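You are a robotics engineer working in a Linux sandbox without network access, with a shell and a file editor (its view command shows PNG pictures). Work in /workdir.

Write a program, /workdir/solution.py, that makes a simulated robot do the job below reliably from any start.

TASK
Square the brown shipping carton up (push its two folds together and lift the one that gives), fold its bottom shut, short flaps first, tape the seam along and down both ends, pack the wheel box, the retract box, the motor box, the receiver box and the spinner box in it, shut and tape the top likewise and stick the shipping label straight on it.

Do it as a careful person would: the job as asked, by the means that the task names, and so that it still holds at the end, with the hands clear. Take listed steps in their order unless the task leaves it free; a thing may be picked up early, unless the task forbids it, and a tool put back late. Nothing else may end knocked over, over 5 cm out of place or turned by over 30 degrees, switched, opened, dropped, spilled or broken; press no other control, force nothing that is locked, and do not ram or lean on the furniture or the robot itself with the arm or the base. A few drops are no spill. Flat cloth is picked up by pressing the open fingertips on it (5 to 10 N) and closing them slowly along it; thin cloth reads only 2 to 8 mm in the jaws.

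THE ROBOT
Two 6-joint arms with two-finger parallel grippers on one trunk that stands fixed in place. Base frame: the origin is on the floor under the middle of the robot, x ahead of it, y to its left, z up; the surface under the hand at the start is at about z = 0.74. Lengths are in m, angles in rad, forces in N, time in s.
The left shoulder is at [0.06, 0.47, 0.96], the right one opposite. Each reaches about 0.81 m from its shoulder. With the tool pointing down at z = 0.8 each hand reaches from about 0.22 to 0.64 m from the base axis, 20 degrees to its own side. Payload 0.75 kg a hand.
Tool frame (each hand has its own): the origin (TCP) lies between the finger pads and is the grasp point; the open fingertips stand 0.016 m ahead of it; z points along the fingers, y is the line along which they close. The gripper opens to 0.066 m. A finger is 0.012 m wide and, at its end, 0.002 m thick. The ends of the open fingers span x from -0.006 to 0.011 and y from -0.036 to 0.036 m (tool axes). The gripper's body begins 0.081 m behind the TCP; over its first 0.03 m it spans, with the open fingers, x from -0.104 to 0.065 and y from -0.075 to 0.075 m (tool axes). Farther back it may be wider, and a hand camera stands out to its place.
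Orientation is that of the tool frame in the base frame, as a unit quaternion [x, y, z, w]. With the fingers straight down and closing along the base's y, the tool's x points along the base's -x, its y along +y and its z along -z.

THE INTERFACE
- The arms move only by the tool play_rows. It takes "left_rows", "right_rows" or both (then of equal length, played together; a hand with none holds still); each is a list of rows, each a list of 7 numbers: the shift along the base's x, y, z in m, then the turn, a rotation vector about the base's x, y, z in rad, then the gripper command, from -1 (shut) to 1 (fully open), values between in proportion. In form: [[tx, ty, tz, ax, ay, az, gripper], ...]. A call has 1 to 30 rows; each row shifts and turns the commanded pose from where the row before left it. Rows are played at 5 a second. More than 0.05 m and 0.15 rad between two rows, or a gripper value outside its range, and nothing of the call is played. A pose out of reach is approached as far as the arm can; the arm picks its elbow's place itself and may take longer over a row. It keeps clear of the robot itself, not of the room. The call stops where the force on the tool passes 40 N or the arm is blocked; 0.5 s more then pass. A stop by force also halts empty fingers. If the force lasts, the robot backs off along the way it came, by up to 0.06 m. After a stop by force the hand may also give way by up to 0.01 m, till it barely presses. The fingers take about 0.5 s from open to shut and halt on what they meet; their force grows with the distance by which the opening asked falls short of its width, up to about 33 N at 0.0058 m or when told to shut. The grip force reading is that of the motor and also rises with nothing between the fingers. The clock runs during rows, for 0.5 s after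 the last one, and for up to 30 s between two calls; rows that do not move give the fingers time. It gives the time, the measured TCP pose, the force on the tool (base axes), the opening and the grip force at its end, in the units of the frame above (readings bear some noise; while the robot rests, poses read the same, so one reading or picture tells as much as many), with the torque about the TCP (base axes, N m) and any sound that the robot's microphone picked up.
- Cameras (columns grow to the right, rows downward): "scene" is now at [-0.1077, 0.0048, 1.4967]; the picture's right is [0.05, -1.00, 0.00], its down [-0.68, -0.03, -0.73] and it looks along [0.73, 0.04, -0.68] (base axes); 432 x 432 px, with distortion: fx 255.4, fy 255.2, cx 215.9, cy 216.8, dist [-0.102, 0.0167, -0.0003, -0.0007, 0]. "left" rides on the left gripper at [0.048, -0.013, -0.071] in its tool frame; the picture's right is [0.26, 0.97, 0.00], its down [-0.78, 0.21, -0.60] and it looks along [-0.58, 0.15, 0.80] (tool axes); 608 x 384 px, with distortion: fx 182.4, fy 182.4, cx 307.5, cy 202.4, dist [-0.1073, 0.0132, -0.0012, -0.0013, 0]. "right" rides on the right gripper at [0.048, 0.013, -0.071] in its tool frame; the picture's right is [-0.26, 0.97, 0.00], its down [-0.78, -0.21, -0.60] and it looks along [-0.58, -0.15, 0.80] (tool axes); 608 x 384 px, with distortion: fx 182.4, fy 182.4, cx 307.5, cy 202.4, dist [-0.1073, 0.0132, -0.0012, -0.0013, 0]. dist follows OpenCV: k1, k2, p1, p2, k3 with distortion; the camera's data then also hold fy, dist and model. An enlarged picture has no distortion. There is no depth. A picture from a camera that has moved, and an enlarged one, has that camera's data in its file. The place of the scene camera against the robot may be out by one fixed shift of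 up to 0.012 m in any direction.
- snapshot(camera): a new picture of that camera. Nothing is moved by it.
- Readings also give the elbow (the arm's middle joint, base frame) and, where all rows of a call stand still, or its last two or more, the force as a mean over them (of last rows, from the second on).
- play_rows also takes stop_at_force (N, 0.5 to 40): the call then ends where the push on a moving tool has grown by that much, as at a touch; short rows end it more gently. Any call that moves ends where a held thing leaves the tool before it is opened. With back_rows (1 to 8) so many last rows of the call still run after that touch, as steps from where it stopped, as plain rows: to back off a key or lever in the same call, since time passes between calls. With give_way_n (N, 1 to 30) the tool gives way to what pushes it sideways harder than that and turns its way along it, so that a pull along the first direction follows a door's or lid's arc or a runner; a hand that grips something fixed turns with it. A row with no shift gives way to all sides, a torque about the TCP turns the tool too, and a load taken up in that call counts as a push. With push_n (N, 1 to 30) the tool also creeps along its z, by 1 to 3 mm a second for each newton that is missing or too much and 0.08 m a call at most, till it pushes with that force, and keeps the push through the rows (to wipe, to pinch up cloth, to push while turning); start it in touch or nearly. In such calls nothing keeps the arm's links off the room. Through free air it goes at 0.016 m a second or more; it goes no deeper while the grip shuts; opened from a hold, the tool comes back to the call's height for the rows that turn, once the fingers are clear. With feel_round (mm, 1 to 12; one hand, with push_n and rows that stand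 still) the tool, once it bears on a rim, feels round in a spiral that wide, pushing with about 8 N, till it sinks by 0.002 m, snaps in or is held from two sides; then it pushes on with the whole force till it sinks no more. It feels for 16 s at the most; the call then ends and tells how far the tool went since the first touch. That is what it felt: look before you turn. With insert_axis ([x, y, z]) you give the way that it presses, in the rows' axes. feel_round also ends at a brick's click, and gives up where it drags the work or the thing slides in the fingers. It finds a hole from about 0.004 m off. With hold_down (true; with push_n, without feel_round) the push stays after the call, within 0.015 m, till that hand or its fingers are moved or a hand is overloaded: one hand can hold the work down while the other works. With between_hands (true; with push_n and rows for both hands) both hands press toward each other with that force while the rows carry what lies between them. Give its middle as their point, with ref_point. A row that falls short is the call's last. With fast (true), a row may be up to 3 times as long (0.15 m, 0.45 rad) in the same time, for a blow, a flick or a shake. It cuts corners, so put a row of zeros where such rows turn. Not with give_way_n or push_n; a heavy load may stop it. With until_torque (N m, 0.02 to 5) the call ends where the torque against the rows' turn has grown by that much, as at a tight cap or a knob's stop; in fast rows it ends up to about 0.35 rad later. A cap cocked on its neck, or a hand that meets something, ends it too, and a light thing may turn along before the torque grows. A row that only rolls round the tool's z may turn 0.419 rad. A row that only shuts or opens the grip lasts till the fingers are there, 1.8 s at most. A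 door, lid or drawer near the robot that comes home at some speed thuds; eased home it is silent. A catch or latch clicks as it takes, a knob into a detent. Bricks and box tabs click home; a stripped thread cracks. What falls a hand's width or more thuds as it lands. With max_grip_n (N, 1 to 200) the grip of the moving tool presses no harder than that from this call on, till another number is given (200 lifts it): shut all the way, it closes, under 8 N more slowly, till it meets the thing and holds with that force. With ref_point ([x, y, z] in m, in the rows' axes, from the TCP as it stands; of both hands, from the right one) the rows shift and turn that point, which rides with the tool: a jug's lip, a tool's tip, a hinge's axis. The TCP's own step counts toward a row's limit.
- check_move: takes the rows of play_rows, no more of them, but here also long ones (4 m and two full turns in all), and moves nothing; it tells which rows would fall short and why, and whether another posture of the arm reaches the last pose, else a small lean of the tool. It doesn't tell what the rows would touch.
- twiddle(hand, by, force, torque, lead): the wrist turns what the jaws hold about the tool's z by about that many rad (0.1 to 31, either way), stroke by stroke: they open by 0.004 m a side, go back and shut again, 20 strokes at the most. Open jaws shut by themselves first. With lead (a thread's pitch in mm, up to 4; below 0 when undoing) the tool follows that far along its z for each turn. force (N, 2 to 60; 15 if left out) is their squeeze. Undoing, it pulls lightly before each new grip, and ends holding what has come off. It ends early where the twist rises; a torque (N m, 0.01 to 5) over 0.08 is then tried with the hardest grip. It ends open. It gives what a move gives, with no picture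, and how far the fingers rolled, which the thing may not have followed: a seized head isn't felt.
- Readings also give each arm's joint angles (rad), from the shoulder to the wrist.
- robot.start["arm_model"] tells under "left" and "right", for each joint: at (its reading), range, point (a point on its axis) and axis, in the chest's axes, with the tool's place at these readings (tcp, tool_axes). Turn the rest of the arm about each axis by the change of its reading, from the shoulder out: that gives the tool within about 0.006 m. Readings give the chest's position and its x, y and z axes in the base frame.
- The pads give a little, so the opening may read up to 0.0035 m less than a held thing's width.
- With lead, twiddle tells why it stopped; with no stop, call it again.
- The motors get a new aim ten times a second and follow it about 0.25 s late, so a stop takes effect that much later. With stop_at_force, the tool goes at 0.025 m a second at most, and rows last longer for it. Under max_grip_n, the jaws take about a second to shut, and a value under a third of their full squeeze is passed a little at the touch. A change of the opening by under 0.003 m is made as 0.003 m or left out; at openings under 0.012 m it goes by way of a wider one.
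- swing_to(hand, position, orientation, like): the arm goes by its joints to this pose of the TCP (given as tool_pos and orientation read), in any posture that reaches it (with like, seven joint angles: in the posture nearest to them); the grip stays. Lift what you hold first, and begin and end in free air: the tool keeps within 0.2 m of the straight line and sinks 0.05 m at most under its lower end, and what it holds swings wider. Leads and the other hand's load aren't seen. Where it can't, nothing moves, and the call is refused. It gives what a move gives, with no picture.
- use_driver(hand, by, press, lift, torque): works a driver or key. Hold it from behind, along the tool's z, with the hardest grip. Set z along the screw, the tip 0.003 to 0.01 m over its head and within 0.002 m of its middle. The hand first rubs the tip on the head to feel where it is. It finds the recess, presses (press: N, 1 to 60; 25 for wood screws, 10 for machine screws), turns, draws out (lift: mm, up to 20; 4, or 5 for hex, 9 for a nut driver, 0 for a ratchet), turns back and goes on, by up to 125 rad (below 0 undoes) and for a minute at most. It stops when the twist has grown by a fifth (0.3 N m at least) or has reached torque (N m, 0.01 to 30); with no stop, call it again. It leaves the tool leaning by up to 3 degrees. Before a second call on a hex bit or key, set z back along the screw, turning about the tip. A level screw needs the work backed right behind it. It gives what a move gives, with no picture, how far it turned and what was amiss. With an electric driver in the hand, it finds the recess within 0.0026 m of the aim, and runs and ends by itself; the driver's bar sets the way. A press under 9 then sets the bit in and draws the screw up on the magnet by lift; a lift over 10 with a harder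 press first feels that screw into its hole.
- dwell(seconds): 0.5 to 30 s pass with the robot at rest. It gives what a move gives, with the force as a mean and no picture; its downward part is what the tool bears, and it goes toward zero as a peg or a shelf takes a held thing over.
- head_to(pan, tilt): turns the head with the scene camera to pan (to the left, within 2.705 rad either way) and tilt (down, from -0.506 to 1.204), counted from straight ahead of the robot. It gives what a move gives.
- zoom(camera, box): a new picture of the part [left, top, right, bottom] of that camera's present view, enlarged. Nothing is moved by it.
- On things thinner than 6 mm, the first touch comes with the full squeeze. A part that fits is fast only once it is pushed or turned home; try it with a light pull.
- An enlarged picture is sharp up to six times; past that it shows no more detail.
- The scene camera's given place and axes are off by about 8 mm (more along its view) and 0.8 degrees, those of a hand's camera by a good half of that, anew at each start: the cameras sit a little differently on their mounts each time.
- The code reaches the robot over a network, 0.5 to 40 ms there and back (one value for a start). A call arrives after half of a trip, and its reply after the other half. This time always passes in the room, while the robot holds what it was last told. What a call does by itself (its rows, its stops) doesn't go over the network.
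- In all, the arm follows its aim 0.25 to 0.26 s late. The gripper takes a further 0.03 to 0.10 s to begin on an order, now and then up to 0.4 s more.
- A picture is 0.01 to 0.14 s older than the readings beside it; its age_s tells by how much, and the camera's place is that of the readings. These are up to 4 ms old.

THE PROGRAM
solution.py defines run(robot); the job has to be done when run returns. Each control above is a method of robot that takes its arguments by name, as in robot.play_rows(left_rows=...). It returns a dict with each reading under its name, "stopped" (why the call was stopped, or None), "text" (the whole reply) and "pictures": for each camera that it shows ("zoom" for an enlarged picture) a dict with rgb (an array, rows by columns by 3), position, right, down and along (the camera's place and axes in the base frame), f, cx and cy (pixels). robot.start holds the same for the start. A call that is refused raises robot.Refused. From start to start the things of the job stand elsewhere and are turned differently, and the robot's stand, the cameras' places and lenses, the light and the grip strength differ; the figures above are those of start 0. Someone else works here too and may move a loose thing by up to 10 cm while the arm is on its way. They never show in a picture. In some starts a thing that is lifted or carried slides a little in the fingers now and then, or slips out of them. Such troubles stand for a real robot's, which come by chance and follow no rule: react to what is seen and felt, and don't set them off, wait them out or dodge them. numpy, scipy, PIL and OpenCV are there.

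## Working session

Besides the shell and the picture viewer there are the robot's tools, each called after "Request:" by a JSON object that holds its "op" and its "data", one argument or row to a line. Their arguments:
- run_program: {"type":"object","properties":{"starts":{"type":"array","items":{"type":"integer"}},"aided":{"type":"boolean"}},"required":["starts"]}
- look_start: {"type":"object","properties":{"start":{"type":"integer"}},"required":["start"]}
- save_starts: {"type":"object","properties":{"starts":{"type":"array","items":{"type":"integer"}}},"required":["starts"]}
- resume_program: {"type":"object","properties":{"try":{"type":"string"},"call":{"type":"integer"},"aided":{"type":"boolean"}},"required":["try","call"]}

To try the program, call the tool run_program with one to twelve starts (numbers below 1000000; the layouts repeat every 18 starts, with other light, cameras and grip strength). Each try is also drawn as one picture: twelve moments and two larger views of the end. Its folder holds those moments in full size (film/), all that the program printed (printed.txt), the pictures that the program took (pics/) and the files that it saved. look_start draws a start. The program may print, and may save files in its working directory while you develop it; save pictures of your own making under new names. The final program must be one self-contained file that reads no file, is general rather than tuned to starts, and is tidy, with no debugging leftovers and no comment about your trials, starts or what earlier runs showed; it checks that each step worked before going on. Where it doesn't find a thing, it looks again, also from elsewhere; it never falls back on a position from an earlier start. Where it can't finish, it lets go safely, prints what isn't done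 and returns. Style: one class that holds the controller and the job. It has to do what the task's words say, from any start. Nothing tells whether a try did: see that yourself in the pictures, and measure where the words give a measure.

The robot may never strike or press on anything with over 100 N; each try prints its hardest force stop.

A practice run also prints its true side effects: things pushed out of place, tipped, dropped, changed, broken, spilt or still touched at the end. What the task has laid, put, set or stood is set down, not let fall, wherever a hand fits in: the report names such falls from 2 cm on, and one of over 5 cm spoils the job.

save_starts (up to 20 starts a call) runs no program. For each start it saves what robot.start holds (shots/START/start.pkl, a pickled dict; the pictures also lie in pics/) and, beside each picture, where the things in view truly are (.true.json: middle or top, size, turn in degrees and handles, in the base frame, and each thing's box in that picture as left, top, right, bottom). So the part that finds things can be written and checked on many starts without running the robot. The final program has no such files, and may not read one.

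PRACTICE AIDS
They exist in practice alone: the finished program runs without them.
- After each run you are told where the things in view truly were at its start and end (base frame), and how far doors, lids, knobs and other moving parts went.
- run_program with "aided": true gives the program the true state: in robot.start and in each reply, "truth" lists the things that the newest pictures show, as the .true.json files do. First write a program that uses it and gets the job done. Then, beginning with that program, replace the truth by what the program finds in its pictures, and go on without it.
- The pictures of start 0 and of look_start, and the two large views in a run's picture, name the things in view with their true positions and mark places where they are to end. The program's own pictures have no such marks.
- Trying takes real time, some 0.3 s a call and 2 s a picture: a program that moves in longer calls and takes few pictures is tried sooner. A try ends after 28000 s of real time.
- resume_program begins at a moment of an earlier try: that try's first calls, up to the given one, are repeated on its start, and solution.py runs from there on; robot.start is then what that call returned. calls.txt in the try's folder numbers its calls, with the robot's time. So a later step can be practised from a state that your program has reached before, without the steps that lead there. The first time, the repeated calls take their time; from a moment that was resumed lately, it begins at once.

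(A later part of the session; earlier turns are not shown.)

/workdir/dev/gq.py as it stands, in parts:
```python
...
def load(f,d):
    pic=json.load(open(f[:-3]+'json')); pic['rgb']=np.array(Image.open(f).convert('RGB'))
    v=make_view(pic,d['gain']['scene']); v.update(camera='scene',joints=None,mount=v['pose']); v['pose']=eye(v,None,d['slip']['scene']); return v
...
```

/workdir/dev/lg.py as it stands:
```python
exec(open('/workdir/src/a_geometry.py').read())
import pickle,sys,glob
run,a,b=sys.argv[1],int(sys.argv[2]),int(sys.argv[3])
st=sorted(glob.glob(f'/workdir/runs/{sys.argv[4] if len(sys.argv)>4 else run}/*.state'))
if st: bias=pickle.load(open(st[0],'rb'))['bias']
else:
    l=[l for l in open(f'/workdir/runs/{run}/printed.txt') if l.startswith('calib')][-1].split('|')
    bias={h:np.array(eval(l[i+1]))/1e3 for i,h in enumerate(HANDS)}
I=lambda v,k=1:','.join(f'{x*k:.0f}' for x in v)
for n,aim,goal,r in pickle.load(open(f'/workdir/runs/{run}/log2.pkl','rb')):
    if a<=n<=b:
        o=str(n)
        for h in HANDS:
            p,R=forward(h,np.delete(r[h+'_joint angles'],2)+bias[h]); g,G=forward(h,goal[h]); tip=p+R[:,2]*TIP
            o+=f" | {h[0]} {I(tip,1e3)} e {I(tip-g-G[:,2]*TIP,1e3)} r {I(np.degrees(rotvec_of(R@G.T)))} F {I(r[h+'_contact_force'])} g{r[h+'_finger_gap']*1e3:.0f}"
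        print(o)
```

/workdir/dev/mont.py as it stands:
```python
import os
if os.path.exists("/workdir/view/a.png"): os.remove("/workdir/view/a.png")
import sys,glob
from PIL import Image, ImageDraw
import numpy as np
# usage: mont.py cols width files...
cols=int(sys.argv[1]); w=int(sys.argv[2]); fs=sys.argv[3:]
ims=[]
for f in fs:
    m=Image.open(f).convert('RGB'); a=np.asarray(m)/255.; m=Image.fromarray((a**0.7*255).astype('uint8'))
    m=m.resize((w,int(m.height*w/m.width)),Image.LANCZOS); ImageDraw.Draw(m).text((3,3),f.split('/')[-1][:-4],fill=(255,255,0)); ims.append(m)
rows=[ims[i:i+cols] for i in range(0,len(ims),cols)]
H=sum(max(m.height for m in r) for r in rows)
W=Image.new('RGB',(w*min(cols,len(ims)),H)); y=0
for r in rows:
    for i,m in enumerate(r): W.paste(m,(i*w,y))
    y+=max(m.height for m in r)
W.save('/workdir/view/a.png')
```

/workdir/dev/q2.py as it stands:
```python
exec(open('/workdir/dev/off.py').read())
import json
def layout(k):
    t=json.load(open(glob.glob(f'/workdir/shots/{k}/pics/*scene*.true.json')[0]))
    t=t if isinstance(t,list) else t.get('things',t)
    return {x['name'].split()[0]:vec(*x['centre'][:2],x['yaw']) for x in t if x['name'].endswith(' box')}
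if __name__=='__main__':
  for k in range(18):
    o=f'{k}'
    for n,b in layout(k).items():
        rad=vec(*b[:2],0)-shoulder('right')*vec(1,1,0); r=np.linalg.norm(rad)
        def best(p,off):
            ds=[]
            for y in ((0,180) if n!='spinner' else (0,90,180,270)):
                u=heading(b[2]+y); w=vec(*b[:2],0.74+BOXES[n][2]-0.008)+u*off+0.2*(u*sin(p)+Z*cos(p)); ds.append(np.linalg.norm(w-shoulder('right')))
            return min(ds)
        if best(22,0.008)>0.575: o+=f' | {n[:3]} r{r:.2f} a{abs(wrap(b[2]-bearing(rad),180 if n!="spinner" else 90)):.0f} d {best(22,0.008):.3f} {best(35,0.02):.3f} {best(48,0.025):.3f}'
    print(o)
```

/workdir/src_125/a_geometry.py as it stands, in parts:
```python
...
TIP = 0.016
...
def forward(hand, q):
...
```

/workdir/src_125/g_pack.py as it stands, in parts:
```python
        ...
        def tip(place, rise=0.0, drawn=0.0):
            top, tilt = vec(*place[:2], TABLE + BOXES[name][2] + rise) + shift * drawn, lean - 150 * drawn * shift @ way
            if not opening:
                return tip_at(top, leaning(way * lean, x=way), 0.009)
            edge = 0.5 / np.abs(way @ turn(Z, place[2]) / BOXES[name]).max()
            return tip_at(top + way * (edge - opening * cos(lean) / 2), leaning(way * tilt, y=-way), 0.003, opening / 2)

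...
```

View /workdir/view/a.png

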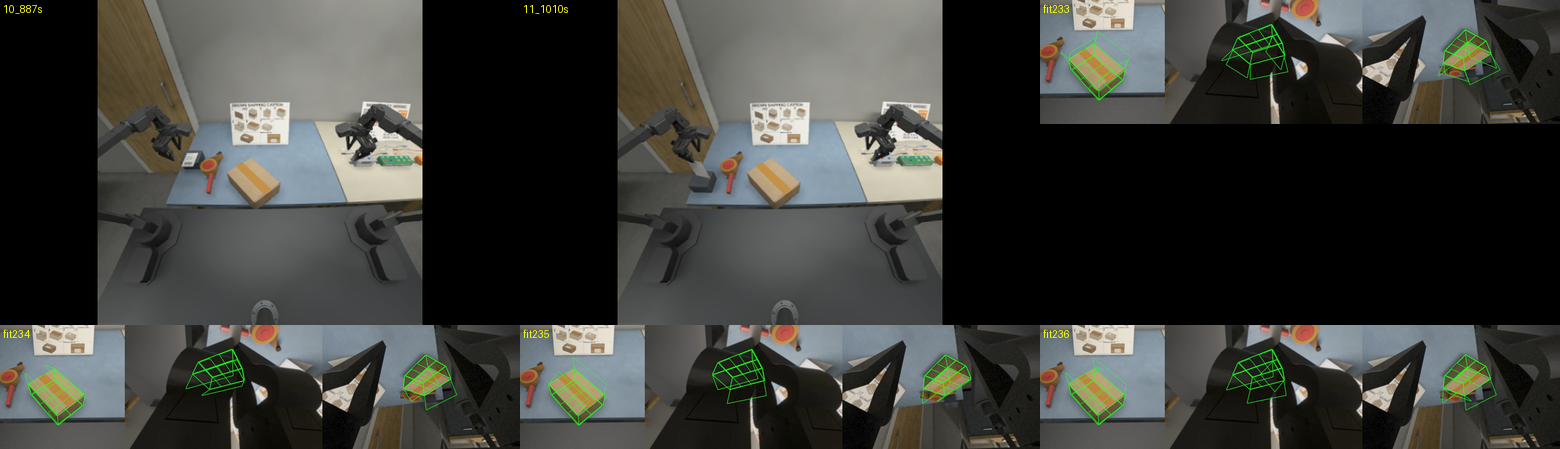

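```bash
cd /workdir; cat > dev/lb.py <<'E'
exec(open('/workdir/src/a_geometry.py').read())
import pickle,sys,glob,json
for run in sys.argv[1:]:
  for d in sorted(glob.glob(f'/workdir/runs/{run}_start*')):
    st=sorted(glob.glob(d+'/*.state'))
    try: log=pickle.load(open(d+'/log2.pkl','rb'))
    except: continue
    bias=pickle.load(open(st[0],'rb'))['bias']
    I=lambda v,k=1:','.join(f'{x*k:.0f}' for x in v)
    prev=None
    for n,aim,goal,r in log:
        h='left'
        p,R=forward(h,np.delete(r[h+'_joint angles'],2)+bias[h]); tip=p+R[:,2]*TIP
        if prev is not None and tip[1]>0.42 and abs(tip[2]-0.815)<0.015 and prev>0.015 and r['left_finger_gap']<0.012:
            lab=[t for t in r.get('truth',[]) if 'label' in str(t.get('name',''))]
            print(d.split('/')[-1],n,'tip',I(tip,1e3),'gap',round(r['left_finger_gap']*1e3,1),'gf',r['left_grip_force'],'F',I(r['left_contact_force']),lab[:1])
        prev=r['left_finger_gap']
E
python3 dev/lb.py 133 125; ls runs/133_start107/pics | tail -8; ls shots | head -40 | tr '\n' ' '
```

```text
133_start100 730 tip 445,463,815 gap 3.3 gf 32.6 F -10,0,10 []
133_start101 741 tip 527,484,818 gap 1.1 gf 30.1 F -5,-1,4 []
133_start102 761 tip 384,463,820 gap 2.2 gf 33.3 F -7,3,16 []
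133_start103 758 tip 562,471,817 gap 0.0 gf 33.2 F -1,2,6 []
133_start104 785 tip 419,523,821 gap 0.8 gf 22.6 F -8,-2,7 []
133_start105 861 tip 480,459,816 gap 1.0 gf 32.5 F 0,1,2 []
133_start107 806 tip 485,467,815 gap 4.0 gf 33.0 F 4,2,-2 []
133_start96 706 tip 386,482,817 gap 2.9 gf 32.8 F -6,2,6 []
133_start98 773 tip 464,483,816 gap 1.9 gf 33.3 F -5,1,2 []
133_start99 824 tip 399,484,818 gap 2.7 gf 20.9 F -2,1,1 []
125_start84 770 tip 383,459,815 gap 5.9 gf 26.0 F -2,3,8 []
125_start85 743 tip 561,469,818 gap 0.1 gf 28.9 F -2,-0,-4 []
125_start86 773 tip 419,522,817 gap 2.5 gf 32.6 F -3,1,11 []
125_start87 752 tip 482,460,819 gap 0.0 gf 32.1 F -1,1,-2 []
125_start88 818 tip 383,465,817 gap 2.8 gf 32.8 F -5,4,11 []
125_start90 742 tip 474,470,817 gap 1.9 gf 31.9 F -4,0,8 []
125_start91 740 tip 423,479,818 gap 2.3 gf 27.3 F -4,-0,1 []
125_start92 742 tip 551,471,820 gap 0.0 gf 32.9 F -6,-1,-0 []
125_start93 724 tip 530,470,819 gap 0.2 gf 23.4 F -2,2,-2 []
958_zoom.json
958_zoom.png
959_zoom.json
959_zoom.png
960_zoom.json
960_zoom.png
961_zoom.json
961_zoom.png
0 1 10 11 12 13 14 15 16 17 2 3 4 5 6 7 8 9 Traceback (most recent call last):
  File "/workdir/dev/lb.py", line 8, in <module>
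    bias=pickle.load(open(st[0],'rb'))['bias']
                          ~~^^^
IndexError: list index out of range
```

```bash
cd /workdir; cat src/d_sight.py; cat dev/dv.py | head -120
```

```text
    # Sight

    def look(self, camera, middle=None, size=None):
        """A view from a camera; with a middle and a size, an enlarged one of that space."""
        joints = self.joints(camera) - self.bias[camera] if camera in HANDS else None
        if middle is None:
            picture = self.call('snapshot', camera=camera)['pictures'][camera]
        else:
            lens = self.corrected(dict(self.lens[camera], joints=joints))
            whole = vec(*lens['rgb'].shape[1::-1]) - 1
            part = whole * np.clip(size * lens['f'][0] / np.linalg.norm(middle - lens['pose'][0]) / whole[1], 0.17, 1)
            corner = np.clip(project(lens, middle) - part / 2, 0, whole - part)
            picture = self.call('zoom', camera=camera, box=[round(v) for v in (*corner, *corner + part)])['pictures']['zoom']
        view = make_view(picture, self.gain[camera])
        view.update(camera=camera, joints=joints, mount=view['pose'])
        if camera in HANDS:
            view['mount'] = compose(invert(forward(camera, joints)), view['pose'])
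        if middle is None:
            self.lens[camera] = view
        return self.corrected(view)

    def corrected(self, view):
        return dict(view, pose=eye(view, self.bias.get(view['camera']), self.slip[view['camera']]))

    def solids(self, place, upper, rocked=0.0):
        rock = Z * TALL - turn(X, rocked) @ Z * TALL, turn(X, rocked)
        return placed(compose(carton_pose(self.stance, *place), rock), carton_solids(place[3], upper, self.lower))

    def middle(self):
        return carton_pose(self.stance, *self.place)[0]

    def match(self, views, shear=0.5, flaps=1):
        """Fit the carton to the views and tell how well it fits; the numbers say how unsure its angles are."""
        likes = [likeness(v, 'carton', 'tape') for v in views]
        if self.stance == 'lying':
            shear, flaps = shear if shear > 1 else 0.01, 0.01

        def draw(x):
            solids = self.solids(x[:4], x[4:8], x[8])
            return [project(v, solids) for v in views]

        guess = np.r_[self.place, self.upper, 0]
        spread = np.r_[0.04, 0.04, 12, shear, np.ones(4) * flaps, 2 if self.stance == 'upright' and len(views) > 1 else 0.01]
        rough = overlay(lambda x: draw(np.r_[x, guess[4:]]), self.place, spread[:4] * vec(1, 1, 1, shear > 1), likes)[0]
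        x, quality = fit(draw, np.r_[rough, guess[4:]], guess, spread, views, likes, (10, 6, 3))
        return x[:4], x[4:8], quality

    def survey(self, cameras=CAMERAS, **unsure):
        """Find the carton anew and tell how far it is from where it was thought to be."""
        for size in (0.55, 0.9):
            place, upper, quality = self.match([self.look(c, self.middle(), size) for c in cameras], **unsure)
            if quality > self.good_fit:
                change = np.linalg.norm((place - self.place) * vec(1, 1, 0.002, 0))
                self.place, self.upper = place, upper
                return change
        raise RuntimeError('the carton is not seen in the shape that it should have')

    def tell_apart(self, *uppers):
        """Find whether the carton is as it was, as expected or has its upper flaps at one of these sets of angles."""
        states = [(self.stance, self.place, upper.copy(), self.lower) for upper in (self.upper, *uppers)] + self.expected
        views, qualities = [self.look(c, vec(0.4, 0.02, 0.82), 0.65) for c in CAMERAS], []
        for self.stance, self.place, self.upper, self.lower in states:
            qualities.append(self.match(views, shear=10, flaps=8)[2])
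        self.stance, self.place, self.upper, self.lower = states[np.argmax(qualities)]
        self.survey(shear=10, flaps=8)
        self.expected = []

    def locate(self, layers, views, pose_of, guesses, spread, **unseen):
        """Fit a thing, given as layers of solids with their colours, from the best of some guesses.

        If it fits badly, it is tried again with less weight on other colours within its outline, which may be glare.
        """
        seen = [(v, solids, likeness(v, *colours, **unseen)) for v in views for solids, colours in layers]
        likes = [like for _, _, like in seen]

        def draw(x):
            pose = pose_of(x)
            return [project(v, placed(pose, solids)) for v, solids, _ in seen]

        def fitted(guesses, worst):
            lenient = [np.maximum(like, worst) for like in likes]
            rough = max((overlay(draw, guess, spread, lenient) for guess in guesses), key=lambda found: found[1])[0]
            return fit(draw, rough, rough, spread, [v for v, _, _ in seen], likes, (8, 5, 3))

        found = fitted(guesses, -1)
        return found if found[1] > 0.75 else max(found, fitted(guesses, -0.25), key=lambda found: found[1])

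    def patches(self, view, colour, z, radius):
        """Middles of the clearest patches of a colour, of about this radius, at a level over the table."""
        step = 0.005
        grid = np.stack(np.meshgrid(np.arange(0.15, 0.85, step), np.arange(-0.68, 0.68, step), z), -1)[:, :, 0]
        coloured = sample((likeness(view, colour) > 0).astype(float), project(view, grid))
        clarity = gaussian_filter(coloured, 0.6 * radius / step) - gaussian_filter(coloured, 1.8 * radius / step)
        peaks = (clarity == maximum_filter(clarity, round(2 * radius / step))) & (clarity > 0.12)
        return grid[peaks][np.argsort(-clarity[peaks]), :2]

    def balance(self, views):
        """Take the white balance of a camera from the carton's board."""
        solids = self.solids(self.place, self.upper)
        board = [v['rgb'][(paint(project(v, solids), v['rgb'].shape[:2]) > 0) & (likeness(v, 'warm') > 0)] for v in views]
        if sum(map(len, board)) < 500:
            raise RuntimeError('the flat carton is not found')
        gain = CARD_RGB / np.median(np.concatenate(board), axis=0)
        self.gain[views[0]['camera']] *= gain
        return [tinted(v, gain) for v in views]

    def centre_on_fingers(self, views):
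        """The shift of a hand camera on its mount, from the outline of the open fingers."""
        view = dict(views[0], rgb=np.percentile([v['rgb'] for v in views], 85, axis=0))
        dark = np.where(view['rgb'].max(2) < 0.3, 1, -1).astype(np.float32)
        return fit(lambda x: [project(dict(view, pose=shifted(view['mount'], x)), FINGERS)],
                   np.zeros(3), np.zeros(3), np.full(3, 0.005), [view], [dark], (14, 7, 3, 2))[0]

    def calibrate(self):
        """Find the joints' and the cameras' errors from many views of the flat carton's outline."""
        self.call('head_to', pan=0.0, tilt=0.85)
        self.park(*HANDS)
        self.balance([self.look('scene')])
        for _ in range(3):
            self.survey(['scene'])
            views = {h: [self.look(h)] for h in HANDS}
            for q in OUTLOOKS:
                self.travel(**{h: forward(h, q) for h in HANDS})
                for h in HANDS:
                    views[h].append(self.look(h))
            self.park(*HANDS)
            if self.survey(['scene']) < 0.004 and self.adjust(views) > 0.7:
                self.good_fit = 0.55
                return
        raise RuntimeError('the cameras do not agree about the flat carton')

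    def adjust(self, views):
        views = {c: self.balance(v) for c, v in dict(views, scene=[self.look('scene', self.middle(), 0.6)]).items()}
        likes = {c: [likeness(v, 'carton') for v in views[c]] for c in CAMERAS}

        def draw(x, cameras=CAMERAS):
            solids = self.solids(np.r_[x[:3], self.place[3]], self.upper)
            errors = dict(zip(CAMERAS, x[3:].reshape(3, 2, 6)))
            return [project(dict(v, pose=eye(v, *errors[c])), solids) for c in cameras for v in views[c]]

        arm, mount = vec(0.02, 0.02, 0.02, 0.04, 0.04, 0.05), np.repeat([0.0005, 0.005], 3)
        spread = np.r_[0.03, 0.03, 3, arm, np.repeat([0.008, 0.012], 3), arm, mount, arm, mount]
        guess = np.r_[self.place[:3], np.zeros(36)]
        for h, at in zip(HANDS, (15, 27)):
            guess[at + 6:at + 9] = self.centre_on_fingers(views[h])
        x = guess.copy()
        for h, at in zip(HANDS, (15, 27)):
            x[at:at + 6] = overlay(lambda b: draw(np.r_[x[:at], b, x[at + 6:]], [h]), np.zeros(6), arm, likes[h])[0]
        x, quality = fit(draw, x, guess, spread, *(sum((a[c] for c in CAMERAS), []) for a in (views, likes)), (12, 8, 4, 3, 3))
        self.place[:3] = x[:3]
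        for c, (bias, slip) in zip(CAMERAS, x[3:].reshape(3, 2, 6)):
            self.slip[c] = slip
            if c in HANDS:
                self.goal[c] = self.goal[c] + bias - self.bias[c]
                self.bias[c] = bias
        return quality

import os, pickle, traceback, time
from PIL import Image
np.set_printoptions(precision=3, suppress=True, linewidth=200)
DRY='dry' in os.getcwd()
def variant(): return int(os.getcwd().split('start')[-1].split('_')[0].split('/')[0])//18
def I(v,k=1): return ','.join(f'{x*k:.0f}' for x in v)
def _drawn(view,drawing):
    o=(np.clip(view['rgb'],0,1)*255).astype(np.uint8).copy()
    for s in drawing: cv2.polylines(o,[cv2.convexHull((np.clip(s,-1e4,1e4)*16).astype(np.int32))],True,(0,255,0),1,cv2.LINE_AA,4)
    return o
_fit=fit; _K=[0]; LASTQ=[1]
def fit(draw,x,guess,spread,views,likes,reaches):
    if DRY: return guess.copy(),1.0
    x,q=_fit(draw,x,guess,spread,views,likes,reaches); _K[0]+=1; LASTQ[0]=q
    ims=[_drawn(v,d) for v,d in list(zip(views,draw(x)))[:3]]
    Image.fromarray(np.hstack([cv2.resize(m,(m.shape[1]*384//m.shape[0],384)) for m in ims])).save(f'fit{_K[0]:03d}.jpg',quality=90)
    return x,q
if DRY: overlay=lambda draw,guess,spread,likes:(guess.copy(),1)
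class Dev(Packer):
    def __init__(s,robot,state=None,n=0):
        s.n=n; s.log=[]; s.v={}; s.last=robot.start; s.T={}; s.verbose=False; s.tracing=''
        Packer.__init__(s,robot)
        if state:
            if '_start' not in state: state=state.replace('/','_start%s/'%('5' if DRY else os.getcwd().split('start')[-1].split('_')[0]))
            d=pickle.load(open('/workdir/runs/'+state+'.state','rb')); now=s.now; s.__dict__.update(d); s.now=s.now if DRY else now
    def call(s,name,**k):
        r=Packer.call(s,name,**k); s.heard+='rip snap' if DRY else ''; s.n+=1; s.last=r
        if r.get('truth'): s.T.update({t['name'].replace('brown shipping carton ',''):dict(t,n=s.n) for t in r['truth']})
        if name=='play_rows': s.log.append((s.n,dict(s.aim),dict(s.goal),{k:v for k,v in r.items() if k not in('pictures','text','truth')}))
        ex=[l for l in r['text'].split('\n') if not l.startswith(('stops so far','clock','left_','right_','chest','head pan','left joints allow','right joints allow','picture','zoom','camera')) and 'times; it has' not in l and l.strip() not in ('','taken')]
        if ex and name not in('zoom','snapshot'): print(f'  <{s.n} {name}>',' / '.join(ex).replace('out of reach, approached as far as the arm can','OOR')[:200])
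        if s.tracing and name=='play_rows':
            s.show('',[h for h in HANDS if h+'_rows' in k])
            if s.tracing!='-': s.flaps(only=s.tracing,snap=True)
        return r
    def save(s,name):
        d={k:v for k,v in s.__dict__.items() if k not in('robot','log','last','tracing','verbose') and not callable(v)}; d['now']={k:v for k,v in s.now.items() if k!='pictures'}
        pickle.dump(d,open(name+'.state','wb')); print('SAVED',name,s.n,'t',round(s.now['clock']))
    def show(s,tag='',hands=HANDS):
        o=f'[{s.n}] {tag}'
        for h in hands:
            m=s.miss(h); o+=f' | {h[0]} p {I(s.pose(h)[0],1e3)} e {I(m[:3],1e3)} r {I(np.degrees(m[3:]))}'+(f' T {I(s.trim[h],1e3)}' if abs(s.trim[h]).max()>0.03 else '')+f' g {s.gap(h)*1e3:.0f}'
        print(o)
    def peek(s,P,size,name,cam='scene'):
        v=s.look(cam,P,size)
        if not DRY: Image.fromarray((np.clip(v['rgb'],0,1)*255).astype(np.uint8)).save(name+'.png'); pickle.dump(dict(v,hsv=None,truth=s.last.get('truth')),open(name+'.pkl','wb'))
        return v
    def true_carton(s):
        ok=lambda k:k in s.T and s.T[k]['n']>=s.n-2
        for a,b in(('front wall','back wall'),('left wall','right wall')):
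            if ok(a) and ok(b): return f" true {I((vec(*s.T[a]['centre'])+s.T[b]['centre'])/2,1e3)} yaw {s.T.get('inside',{}).get('yaw',0)+180:.0f}"
        return f" in {I(s.T['inside']['top'],1e3)} yaw {s.T['inside']['yaw']+180:.0f}" if ok('inside') else ''
    def flaps(s,tag='',snap=False,only='flap'):
        if snap: s.look('scene')
        o='   '+str(tag)+':'
        for k,t in sorted(s.T.items()):
            if 'now' in t and (only in k or k=='left wall') and (abs(t['now'])>2 or k=='front bottom flap') and t['n']>=s.n-3: o+=' '+''.join(w[0] if w!='back' else 'k' for w in k.split())+f"={t['now']:.0f}"
        print(o+s.true_carton())
    def survey(s,cameras=CAMERAS,**k):
        try: return Packer.survey(s,cameras,**k)
        finally: s.flaps(f'[{s.n}] f{_K[0]} see{len(cameras)} q{LASTQ[0]:.2f} {I(s.place*vec(1e3,1e3,1,1))} u {I(s.upper)}')
    def balance(s,v): return v if DRY else Packer.balance(s,v)
    def adjust(s,v):
        q=Packer.adjust(s,v); print('calib',round(q,2),I(s.place*vec(1e3,1e3,1,1)),'|',' | '.join(I(s.bias[h],1e3) for h in HANDS),'|',I(s.slip['scene'],1e3),s.true_carton()); return q
    def roll(s,*marks,**k):
        for m in marks:
            r=Packer.roll(s,m,**k)
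            if s.verbose: gunline(s,I(m),True)
        return r
    def thing(s,name,tag=''):
        t=s.T.get(name); print('   ',tag,name,{k:v for k,v in t.items() if k in('centre','top','yaw','tilt')} if t else None); return t
def run(robot):
    S=[]
    try: main(robot,S)
    except Exception: print(('DRY ' if DRY else '')+traceback.format_exc()[-(900 if DRY else 500):])
    if S and not DRY: pickle.dump(S[0].log,open('log2.pkl','wb'))
    print(' '*3000)
```

```bash
cd /workdir; ls runs/133_start107/*.png; ls runs/133_start107/pics | awk -F_ '$1>785 && $1<825' | grep png | tr '\n' ' '; python3 dev/mont.py 3 520 runs/133_start107/fit22[4-6].jpg runs/133_start107/stick*.png; grep -n 'label' dev/g.py dev/full.py dev/p1.py | cut -c1-250
```

```text
runs/133_start107/film.png
dev/full.py:1:STEPS=['calibrate','slide_flat','pop_open','stand_up','twist_square','start_short_flaps','fold_short_flaps','carry','crease_long_flaps','hold_long_flaps','tape_seam','roll_over','flare_long_flaps','stow_box','fold_top','stick_label']
dev/full.py:7:        if name=='stick_label': labline(s,'end')
dev/full.py:8:        if name in('stick_label',): s.peek(s.middle(),0.4,f'{name}{s.v["k"]}')
dev/p1.py:16:if DRY: Dev.find_label=lambda s:flat_pose(0.52,0.465,0,0.815)
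dev/p1.py:18:    s.look('scene'); t=s.T.get('shipping label'); c,d,W=s.axes()
dev/p1.py:19:    if t: p=vec(*t['centre'])-c; print(f"[{s.n}] {tag} label s,w,z {I([p@d,p@W,p[2]-s.top()],1e3)} yaw {wrap(t['yaw']+90-s.place[2],180):.0f} tilt {t['tilt']} ft {t.get('foot_top_z')} age {s.n-t['n']} e {I(s.miss('left')[:3],1e3)} F {I(sTraceback (most recent call last):
  File "/workdir/dev/mont.py", line 10, in <module>
    m=Image.open(f).convert('RGB'); a=np.asarray(m)/255.; m=Image.fromarray((a**0.7*255).astype('uint8'))
      ~~~~~~~~~~^^^
    fp = builtins.open(filename, "rb")
FileNotFoundError: [Errno 2] No such file or directory: 'runs/133_start107/stick*.png'
```

View /workdir/view/a.png

```text
The path /workdir/view/a.png does not exist. Please provide a valid path.
```

```bash
cd /workdir; python3 dev/mont.py 3 520 runs/133_start107/fit22[4-6].jpg runs/125_start84/stick*.png; ls runs/133_start107/pics | head -5;  ls runs/133_start107/pics | wc -l; cat shots/17/pics/*scene.true.json | python3 -c "
import json,sys
for t in json.load(sys.stdin):
    if 'label' in t['name']: print(t)
"; cat dev/full.py dev/p1.py | cut -c1-260
```

```text
000_left.json
000_left.png
000_right.json
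000_right.png
000_scene.json
514
STEPS=['calibrate','slide_flat','pop_open','stand_up','twist_square','start_short_flaps','fold_short_flaps','carry','crease_long_flaps','hold_long_flaps','tape_seam','roll_over','flare_long_flaps','stow_box','fold_top','stick_label']
def wrapstep(name):
    f=getattr(Dev,name)
    def g(s,*a,**k):
        r=f(s,*a,**k); s.v['k']=s.v.get('k',0)+1
        if name=='stow_box': boxline(s,a[0],'stowed')
        if name=='stick_label': labline(s,'end')
        if name in('stick_label',): s.peek(s.middle(),0.4,f'{name}{s.v["k"]}')
        s.save(f'{s.v["k"]:02d}{name.split("_")[0]}'); return r
    setattr(Dev,name,g)
for _n in STEPS: wrapstep(_n)
def job(s,first=0,last=99):
    steps=sum(s.plan().values(),[])
    for step in steps[first:last]:
        if DRY: step[0](*step[1:])
        elif not s.attempt(*step): print('GAVE UP'); s.let_go(); return
    print('ALL DONE')
_ts=Dev.tape_shows
def ts(s,view,marks):
    far=marks[0][0]>0; r=_ts(s,view,marks)
    if not DRY:
        Image.fromarray((np.clip(view['rgb'],0,1)*255).astype(np.uint8)).save(f'tape{s.n}.jpg')
        print('   tape', 'far' if far else 'near', ''.join('#' if b else '.' for b in _ts(s,view,[((1 if far else -1)*0.124,-k/1e3) for k in range(5,90,5)])), 'ok' if r.all() else ''.join('#' if b else '.' for b in r), s.strips)
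    return r|DRY
Dev.tape_shows=ts
if DRY:
    Dev.span=lambda s:(0.41 if s.jaws['left']<0 and s.target('right')[0][2]<0.82 else 0.39); _i=Dev.insist
    Dev.insist=lambda s,a,d,f:(a(),d())
    _tw=Dev.pop_open
if DRY:
    def _ta(s,*a):
        if not a: s.stance,s.place,s.upper,s.lower=s.expected[-1]
    Dev.tell_apart=_ta
    Dev.roller_place=lambda s:vec(-110,5)*(1 if s.v.setdefault('rp',0)>=0 else 1) if s.target('left')[0][0]<0.36 else vec(136,-45)
def boxline(s,name,tag='',snap=True):
    if snap: s.look('scene')
    t=s.T.get(name+' box')
    if not t: return
    c,d,W=s.axes(); p=vec(*t['centre'])
    print(f"[{s.n}] {tag} {name} {I(p,1e3)} yaw {t['yaw']} tilt {t['tilt']} | s,w {I([(p-c)@d,(p-c)@W],1e3)} age {s.n-t['n']} g {s.gap('right')*1e3:.0f} hand {I(s.pose('right')[0],1e3)} e {I(s.miss('right')[:3],1e3)} T {I(s.trim['right'],1e3)}")
_fb=Dev.fit_box
def fb(s,name,view,g,sp,*a):
    x,q=_fb(s,name,view,g,sp,*a); t=s.T.get(name+' box')
    if t and (s.verbose or q<0.75 or np.linalg.norm(x[:2]-t['centre'][:2])>0.006): print(f"   f{_K[0]} {name} {view['camera']} q{q:.2f} err {I(x[:2]-t['centre'][:2],1e3)} {wrap(x[2]-t['yaw'],90):.0f} z {(x[3]-t['centre'][2])*1e3:.0f}")
    return x,q
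Dev.fit_box=fb
if DRY:
    exec(open('/workdir/dev/q2.py').read().split('\n',1)[1].split("if __name")[0].replace('import json','import json,glob')); L=layout(5); L['receiver'][0]=0.5
    Dev.find_box=lambda s,n:np.r_[L[n],TABLE+BOXES[n][2]/2]; Dev.gap=lambda s,h:(0.05 if h=="right" else 0.022) if s.jaws[h]<0 else 0.066; BOXES={k:np.r_[v[0],0.05,v[2]] for k,v in BOXES.items()}
if DRY: Dev.find_label=lambda s:flat_pose(0.52,0.465,0,0.815)
def labline(s,tag=''):
    s.look('scene'); t=s.T.get('shipping label'); c,d,W=s.axes()
    if t: p=vec(*t['centre'])-c; print(f"[{s.n}] {tag} label s,w,z {I([p@d,p@W,p[2]-s.top()],1e3)} yaw {wrap(t['yaw']+90-s.place[2],180):.0f} tilt {t['tilt']} ft {t.get('foot_top_z')} age {s.n-t['n']} e {I(s.miss('left')[:3],1e3)} F {I(s.now['left_contact_forc

_fe=Dev.feel_box
def fe(s,name,held):
    new=_fe(s,name,held); t=s.T.get(name+' box')
    if t and not DRY:
        e0,e1=[s.axes()[1]@(compose(s.pose('right'),h)[0]-t['centre'])*1e3 for h in(held,new)]
        print(f"   f{_K[0]} feel {name} q{LASTQ[0]:.2f} err along {e0:.0f} -> {e1:.0f} age {s.n-t['n']}")
    return new
Dev.feel_box=fe
_dr=Dev.draw_box
def dr(s,name,place,shift):
    print('   draw',name,I(place*vec(1e3,1e3,1,1e3)),'by',I(shift,1e3)); _dr(s,name,place,shift); boxline(s,name,'drawn')
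    if DRY: L[name]=np.array(L[name])+np.r_[shift[:2],0]
Dev.draw_box=dr
if DRY: Dev.spot_box=lambda s,n,c:np.r_[L[n],TABLE+BOXES[n][2]/2]
def watchgun(s):
    def w(name):
        f=getattr(s,name)
        def g(*a,**k):
            if name=='glide' and isinstance(k.get('left'),list):
                for p in k['left']:
                    f(*a,**dict(k,left=p)); note(name)
                return
            r=f(*a,**k); note(name); return r
        setattr(s,name,g)
    def note(name):
        if DRY: print(name,I(s.target('left')[0],1e3),s.goal['left'].round(2)); return
        s.look('scene'); t=s.T.get('red tape gun')
        print(f"[{s.n}] {name} hand {I(s.pose('left')[0],1e3)} g {s.gap('left')*1e3:.0f}", t and f"gun {I(t['centre'],1e3)} tilt {t['tilt']:.0f} yaw {t['yaw']:.0f} age {s.n-t['n']}")
    for n in ('glide','travel','grip'): w(n)
def _bh(s):
    Q=[]; m=s.match
    def mm(*a,**k): r=m(*a,**k); Q.append(round(float(r[2]),2)); return r
    s.match=mm; r=Packer.both_held(s); del s.match
    tip=placed(s.pose('right'),vec(0.011,0,TIP)); print('   both_held',r,Q,f'across {(tip-s.axes()[0])@s.axes()[2]*1e3:.0f}'); return r or DRY
Dev.both_held=_bhTraceback (most recent call last):
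  File "<string>", line 4, in <module>
    if 'label' in t['name']: print(t)
                  ~^^^^^^^^
TypeError: string indices must be integers, not 'str'
```

View /workdir/view/a.png

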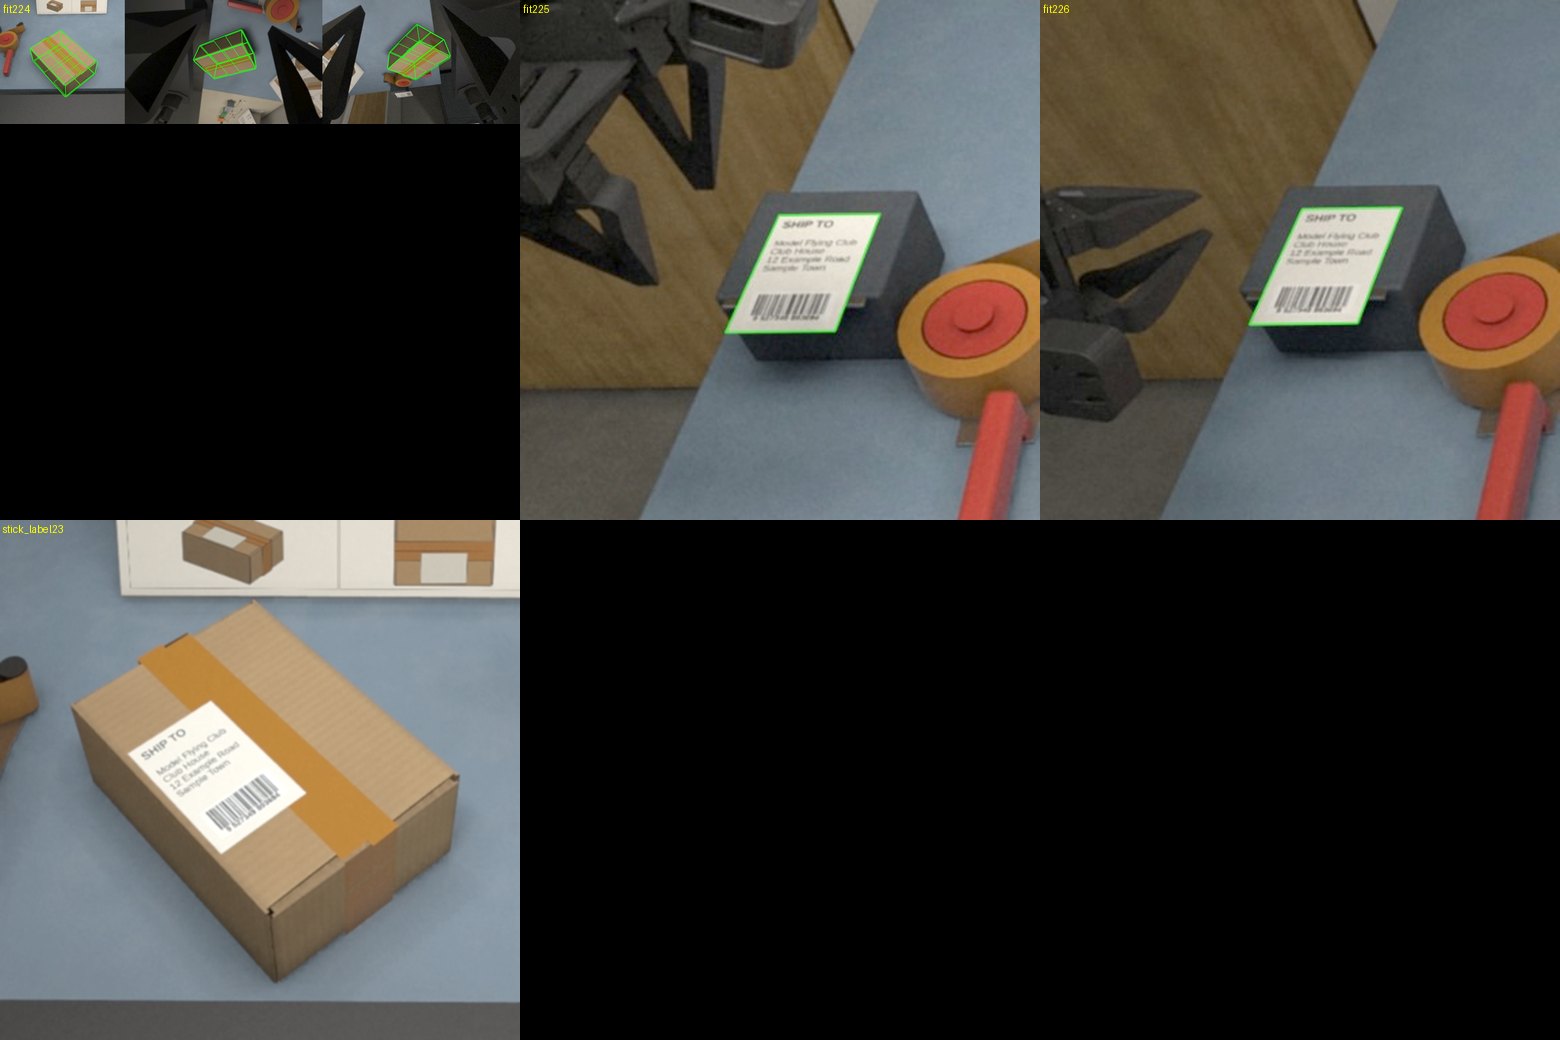

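```bash
cd /workdir; python3 - <<'E'
import json,glob
for k in (17,12,6):
    f=glob.glob(f'shots/{k}/pics/*scene.true.json')[0]
    j=json.load(open(f))
    for t in (j if isinstance(j,list) else next(v for v in j.values() if isinstance(v,list))):
        if 'label' in t['name']: print(k,t)
E
python3 dev/lg.py 125_start84 766 773 | cut -c1-62; python3 dev/lg.py 133_start100 727 733 | cut -c1-62; grep -h 'end label' runs/133*/printed.txt runs/125*/printed.txt | cut -c1-100
```

```text
17 {'name': 'shipping label', 'centre': [0.52, 0.465, 0.815], 'size': [0.076, 0.114, 0.0], 'yaw': -90.0, 'tilt': 0, 'foot_top_z': [0.814, 0.816], 'box': [79, 191, 108, 215]}
12 {'name': 'shipping label', 'centre': [0.42, 0.465, 0.815], 'size': [0.076, 0.114, 0.0], 'yaw': -90.0, 'tilt': 0, 'foot_top_z': [0.814, 0.816], 'box': [82, 156, 109, 181]}
6 {'name': 'shipping label', 'centre': [0.43, 0.477, 0.815], 'size': [0.076, 0.114, 0.0], 'yaw': -94.0, 'tilt': 0, 'foot_top_z': [0.814, 0.816], 'box': [87, 222, 119, 247]}
766 | l 381,462,810 e -3,2,-5 r 1,1,0 F -4,-1,-4 g27 | r 332,-
767 | l 385,462,813 e 1,2,-1 r 0,0,0 F -3,-1,-6 g27 | r 332,-3
768 | l 386,461,817 e 2,1,2 r 0,-1,0 F 3,1,1 g27 | r 332,-380,
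769 | l 383,459,813 e -1,-1,-1 r -0,0,0 F 3,2,2 g27 | r 332,-3
770 | l 383,459,815 e -1,-1,0 r -1,0,0 F -2,3,8 g6 | r 332,-38
771 | l 348,458,913 e 3,-2,8 r -2,-0,-1 F -2,0,-5 g0 | r 332,-
772 | l 342,458,993 e -3,-2,8 r 0,1,-1 F -0,-2,-4 g0 | r 332,-
773 | l 353,320,935 e 18,245,1 r -64,17,86 F -4,4,-2 g0 | r 33
727 | l 413,480,814 e -0,1,-1 r 0,-0,0 F -2,-1,5 g27 | r 327,-
728 | l 445,465,816 e 0,1,2 r 1,-1,0 F -3,0,-0 g27 | r 327,-38
729 | l 445,464,813 e 0,0,-2 r -0,0,-0 F -3,-2,4 g27 | r 327,-
730 | l 445,463,815 e 0,0,1 r -1,0,0 F -10,0,10 g3 | r 327,-38
731 | l 368,458,908 e 3,-1,4 r -1,0,-1 F -0,1,-6 g0 | r 327,-3
732 | l 364,459,988 e -1,0,4 r 1,1,-0 F 1,2,-4 g0 | r 327,-380
733 | l 343,295,932 e 20,224,-1 r -69,24,88 F -5,4,-2 g0 | r 3
[766] end label s,w,z -2,45,-4 yaw -1 tilt 0 ft [0.845, 0.846] age 0 e -0,2,2 F 6,-1,3
[775] end label s,w,z -3,47,-3 yaw 1 tilt 1 ft [0.845, 0.847] age 0 e -3,-3,6 F 6,-2,1
[795] end label s,w,z 3,47,-4 yaw 0 tilt 0 ft [0.845, 0.845] age 0 e -2,-1,4 F 6,-2,2
[794] end label s,w,z -1,50,-4 yaw 0 tilt 0 ft [0.845, 0.846] age 0 e -1,-1,7 F 6,-2,2
[823] end label s,w,z -8,45,-3 yaw -1 tilt 1 ft [0.845, 0.846] age 0 e -0,-4,3 F 6,-2,2
[894] end label s,w,z 1,48,-3 yaw 1 tilt 0 ft [0.846, 0.847] age 0 e 2,-1,6 F 5,-2,2
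[741] end label s,w,z -4,43,-3 yaw -1 tilt 1 ft [0.845, 0.847] age 0 e 0,-1,7 F 7,-2,2
[809] end label s,w,z -6,49,-4 yaw -1 tilt 0 ft [0.845, 0.846] age 0 e 1,-1,6 F 6,-2,3
[861] end label s,w,z -8,45,-4 yaw 0 tilt 0 ft [0.845, 0.845] age 0 e 1,-2,6 F 6,-2,3
[803] end label s,w,z -4,49,-4 yaw -0 tilt 0 ft [0.845, 0.845] age 0 e -0,-1,6 F 7,-2,2
[781] end label s,w,z 0,46,-4 yaw 1 tilt 0 ft [0.845, 0.846] age 0 e -4,-1,8 F 6,-2,2
[806] end label s,w,z -6,45,-4 yaw -1 tilt 0 ft [0.845, 0.845] age 0 e 1,1,4 F 6,-2,3
[785] end label s,w,z -37,47,-2 yaw 2 tilt 3 ft [0.845, 0.849] age 0 e 2,-3,3 F 6,-2,1
[851] end label s,w,z -7,47,-4 yaw 0 tilt 0 ft [0.845, 0.845] age 0 e -1,1,5 F 7,-2,2
[777] end label s,w,z -1,46,-4 yaw 0 tilt 0 ft [0.845, 0.845] age 0 e 2,1,7 F 5,-2,2
[775] end label s,w,z 3,47,-4 yaw 1 tilt 0 ft [0.845, 0.845] age 0 e -5,-1,5 F 6,-2,2
[780] end label s,w,z -1,45,-3 yaw 0 tilt 1 ft [0.845, 0.847] age 0 e -2,-1,5 F 6,-2,2
[760] end label s,w,z -1,50,-4 yaw 1 tilt 0 ft [0.845, 0.845] age 0 e -0,-2,5 F 8,-2,2
[923] end label s,w,z -3,44,-4 yaw 0 tilt 0 ft [0.845, 0.845] age 0 e -0,2,-2 F 6,-2,2
```

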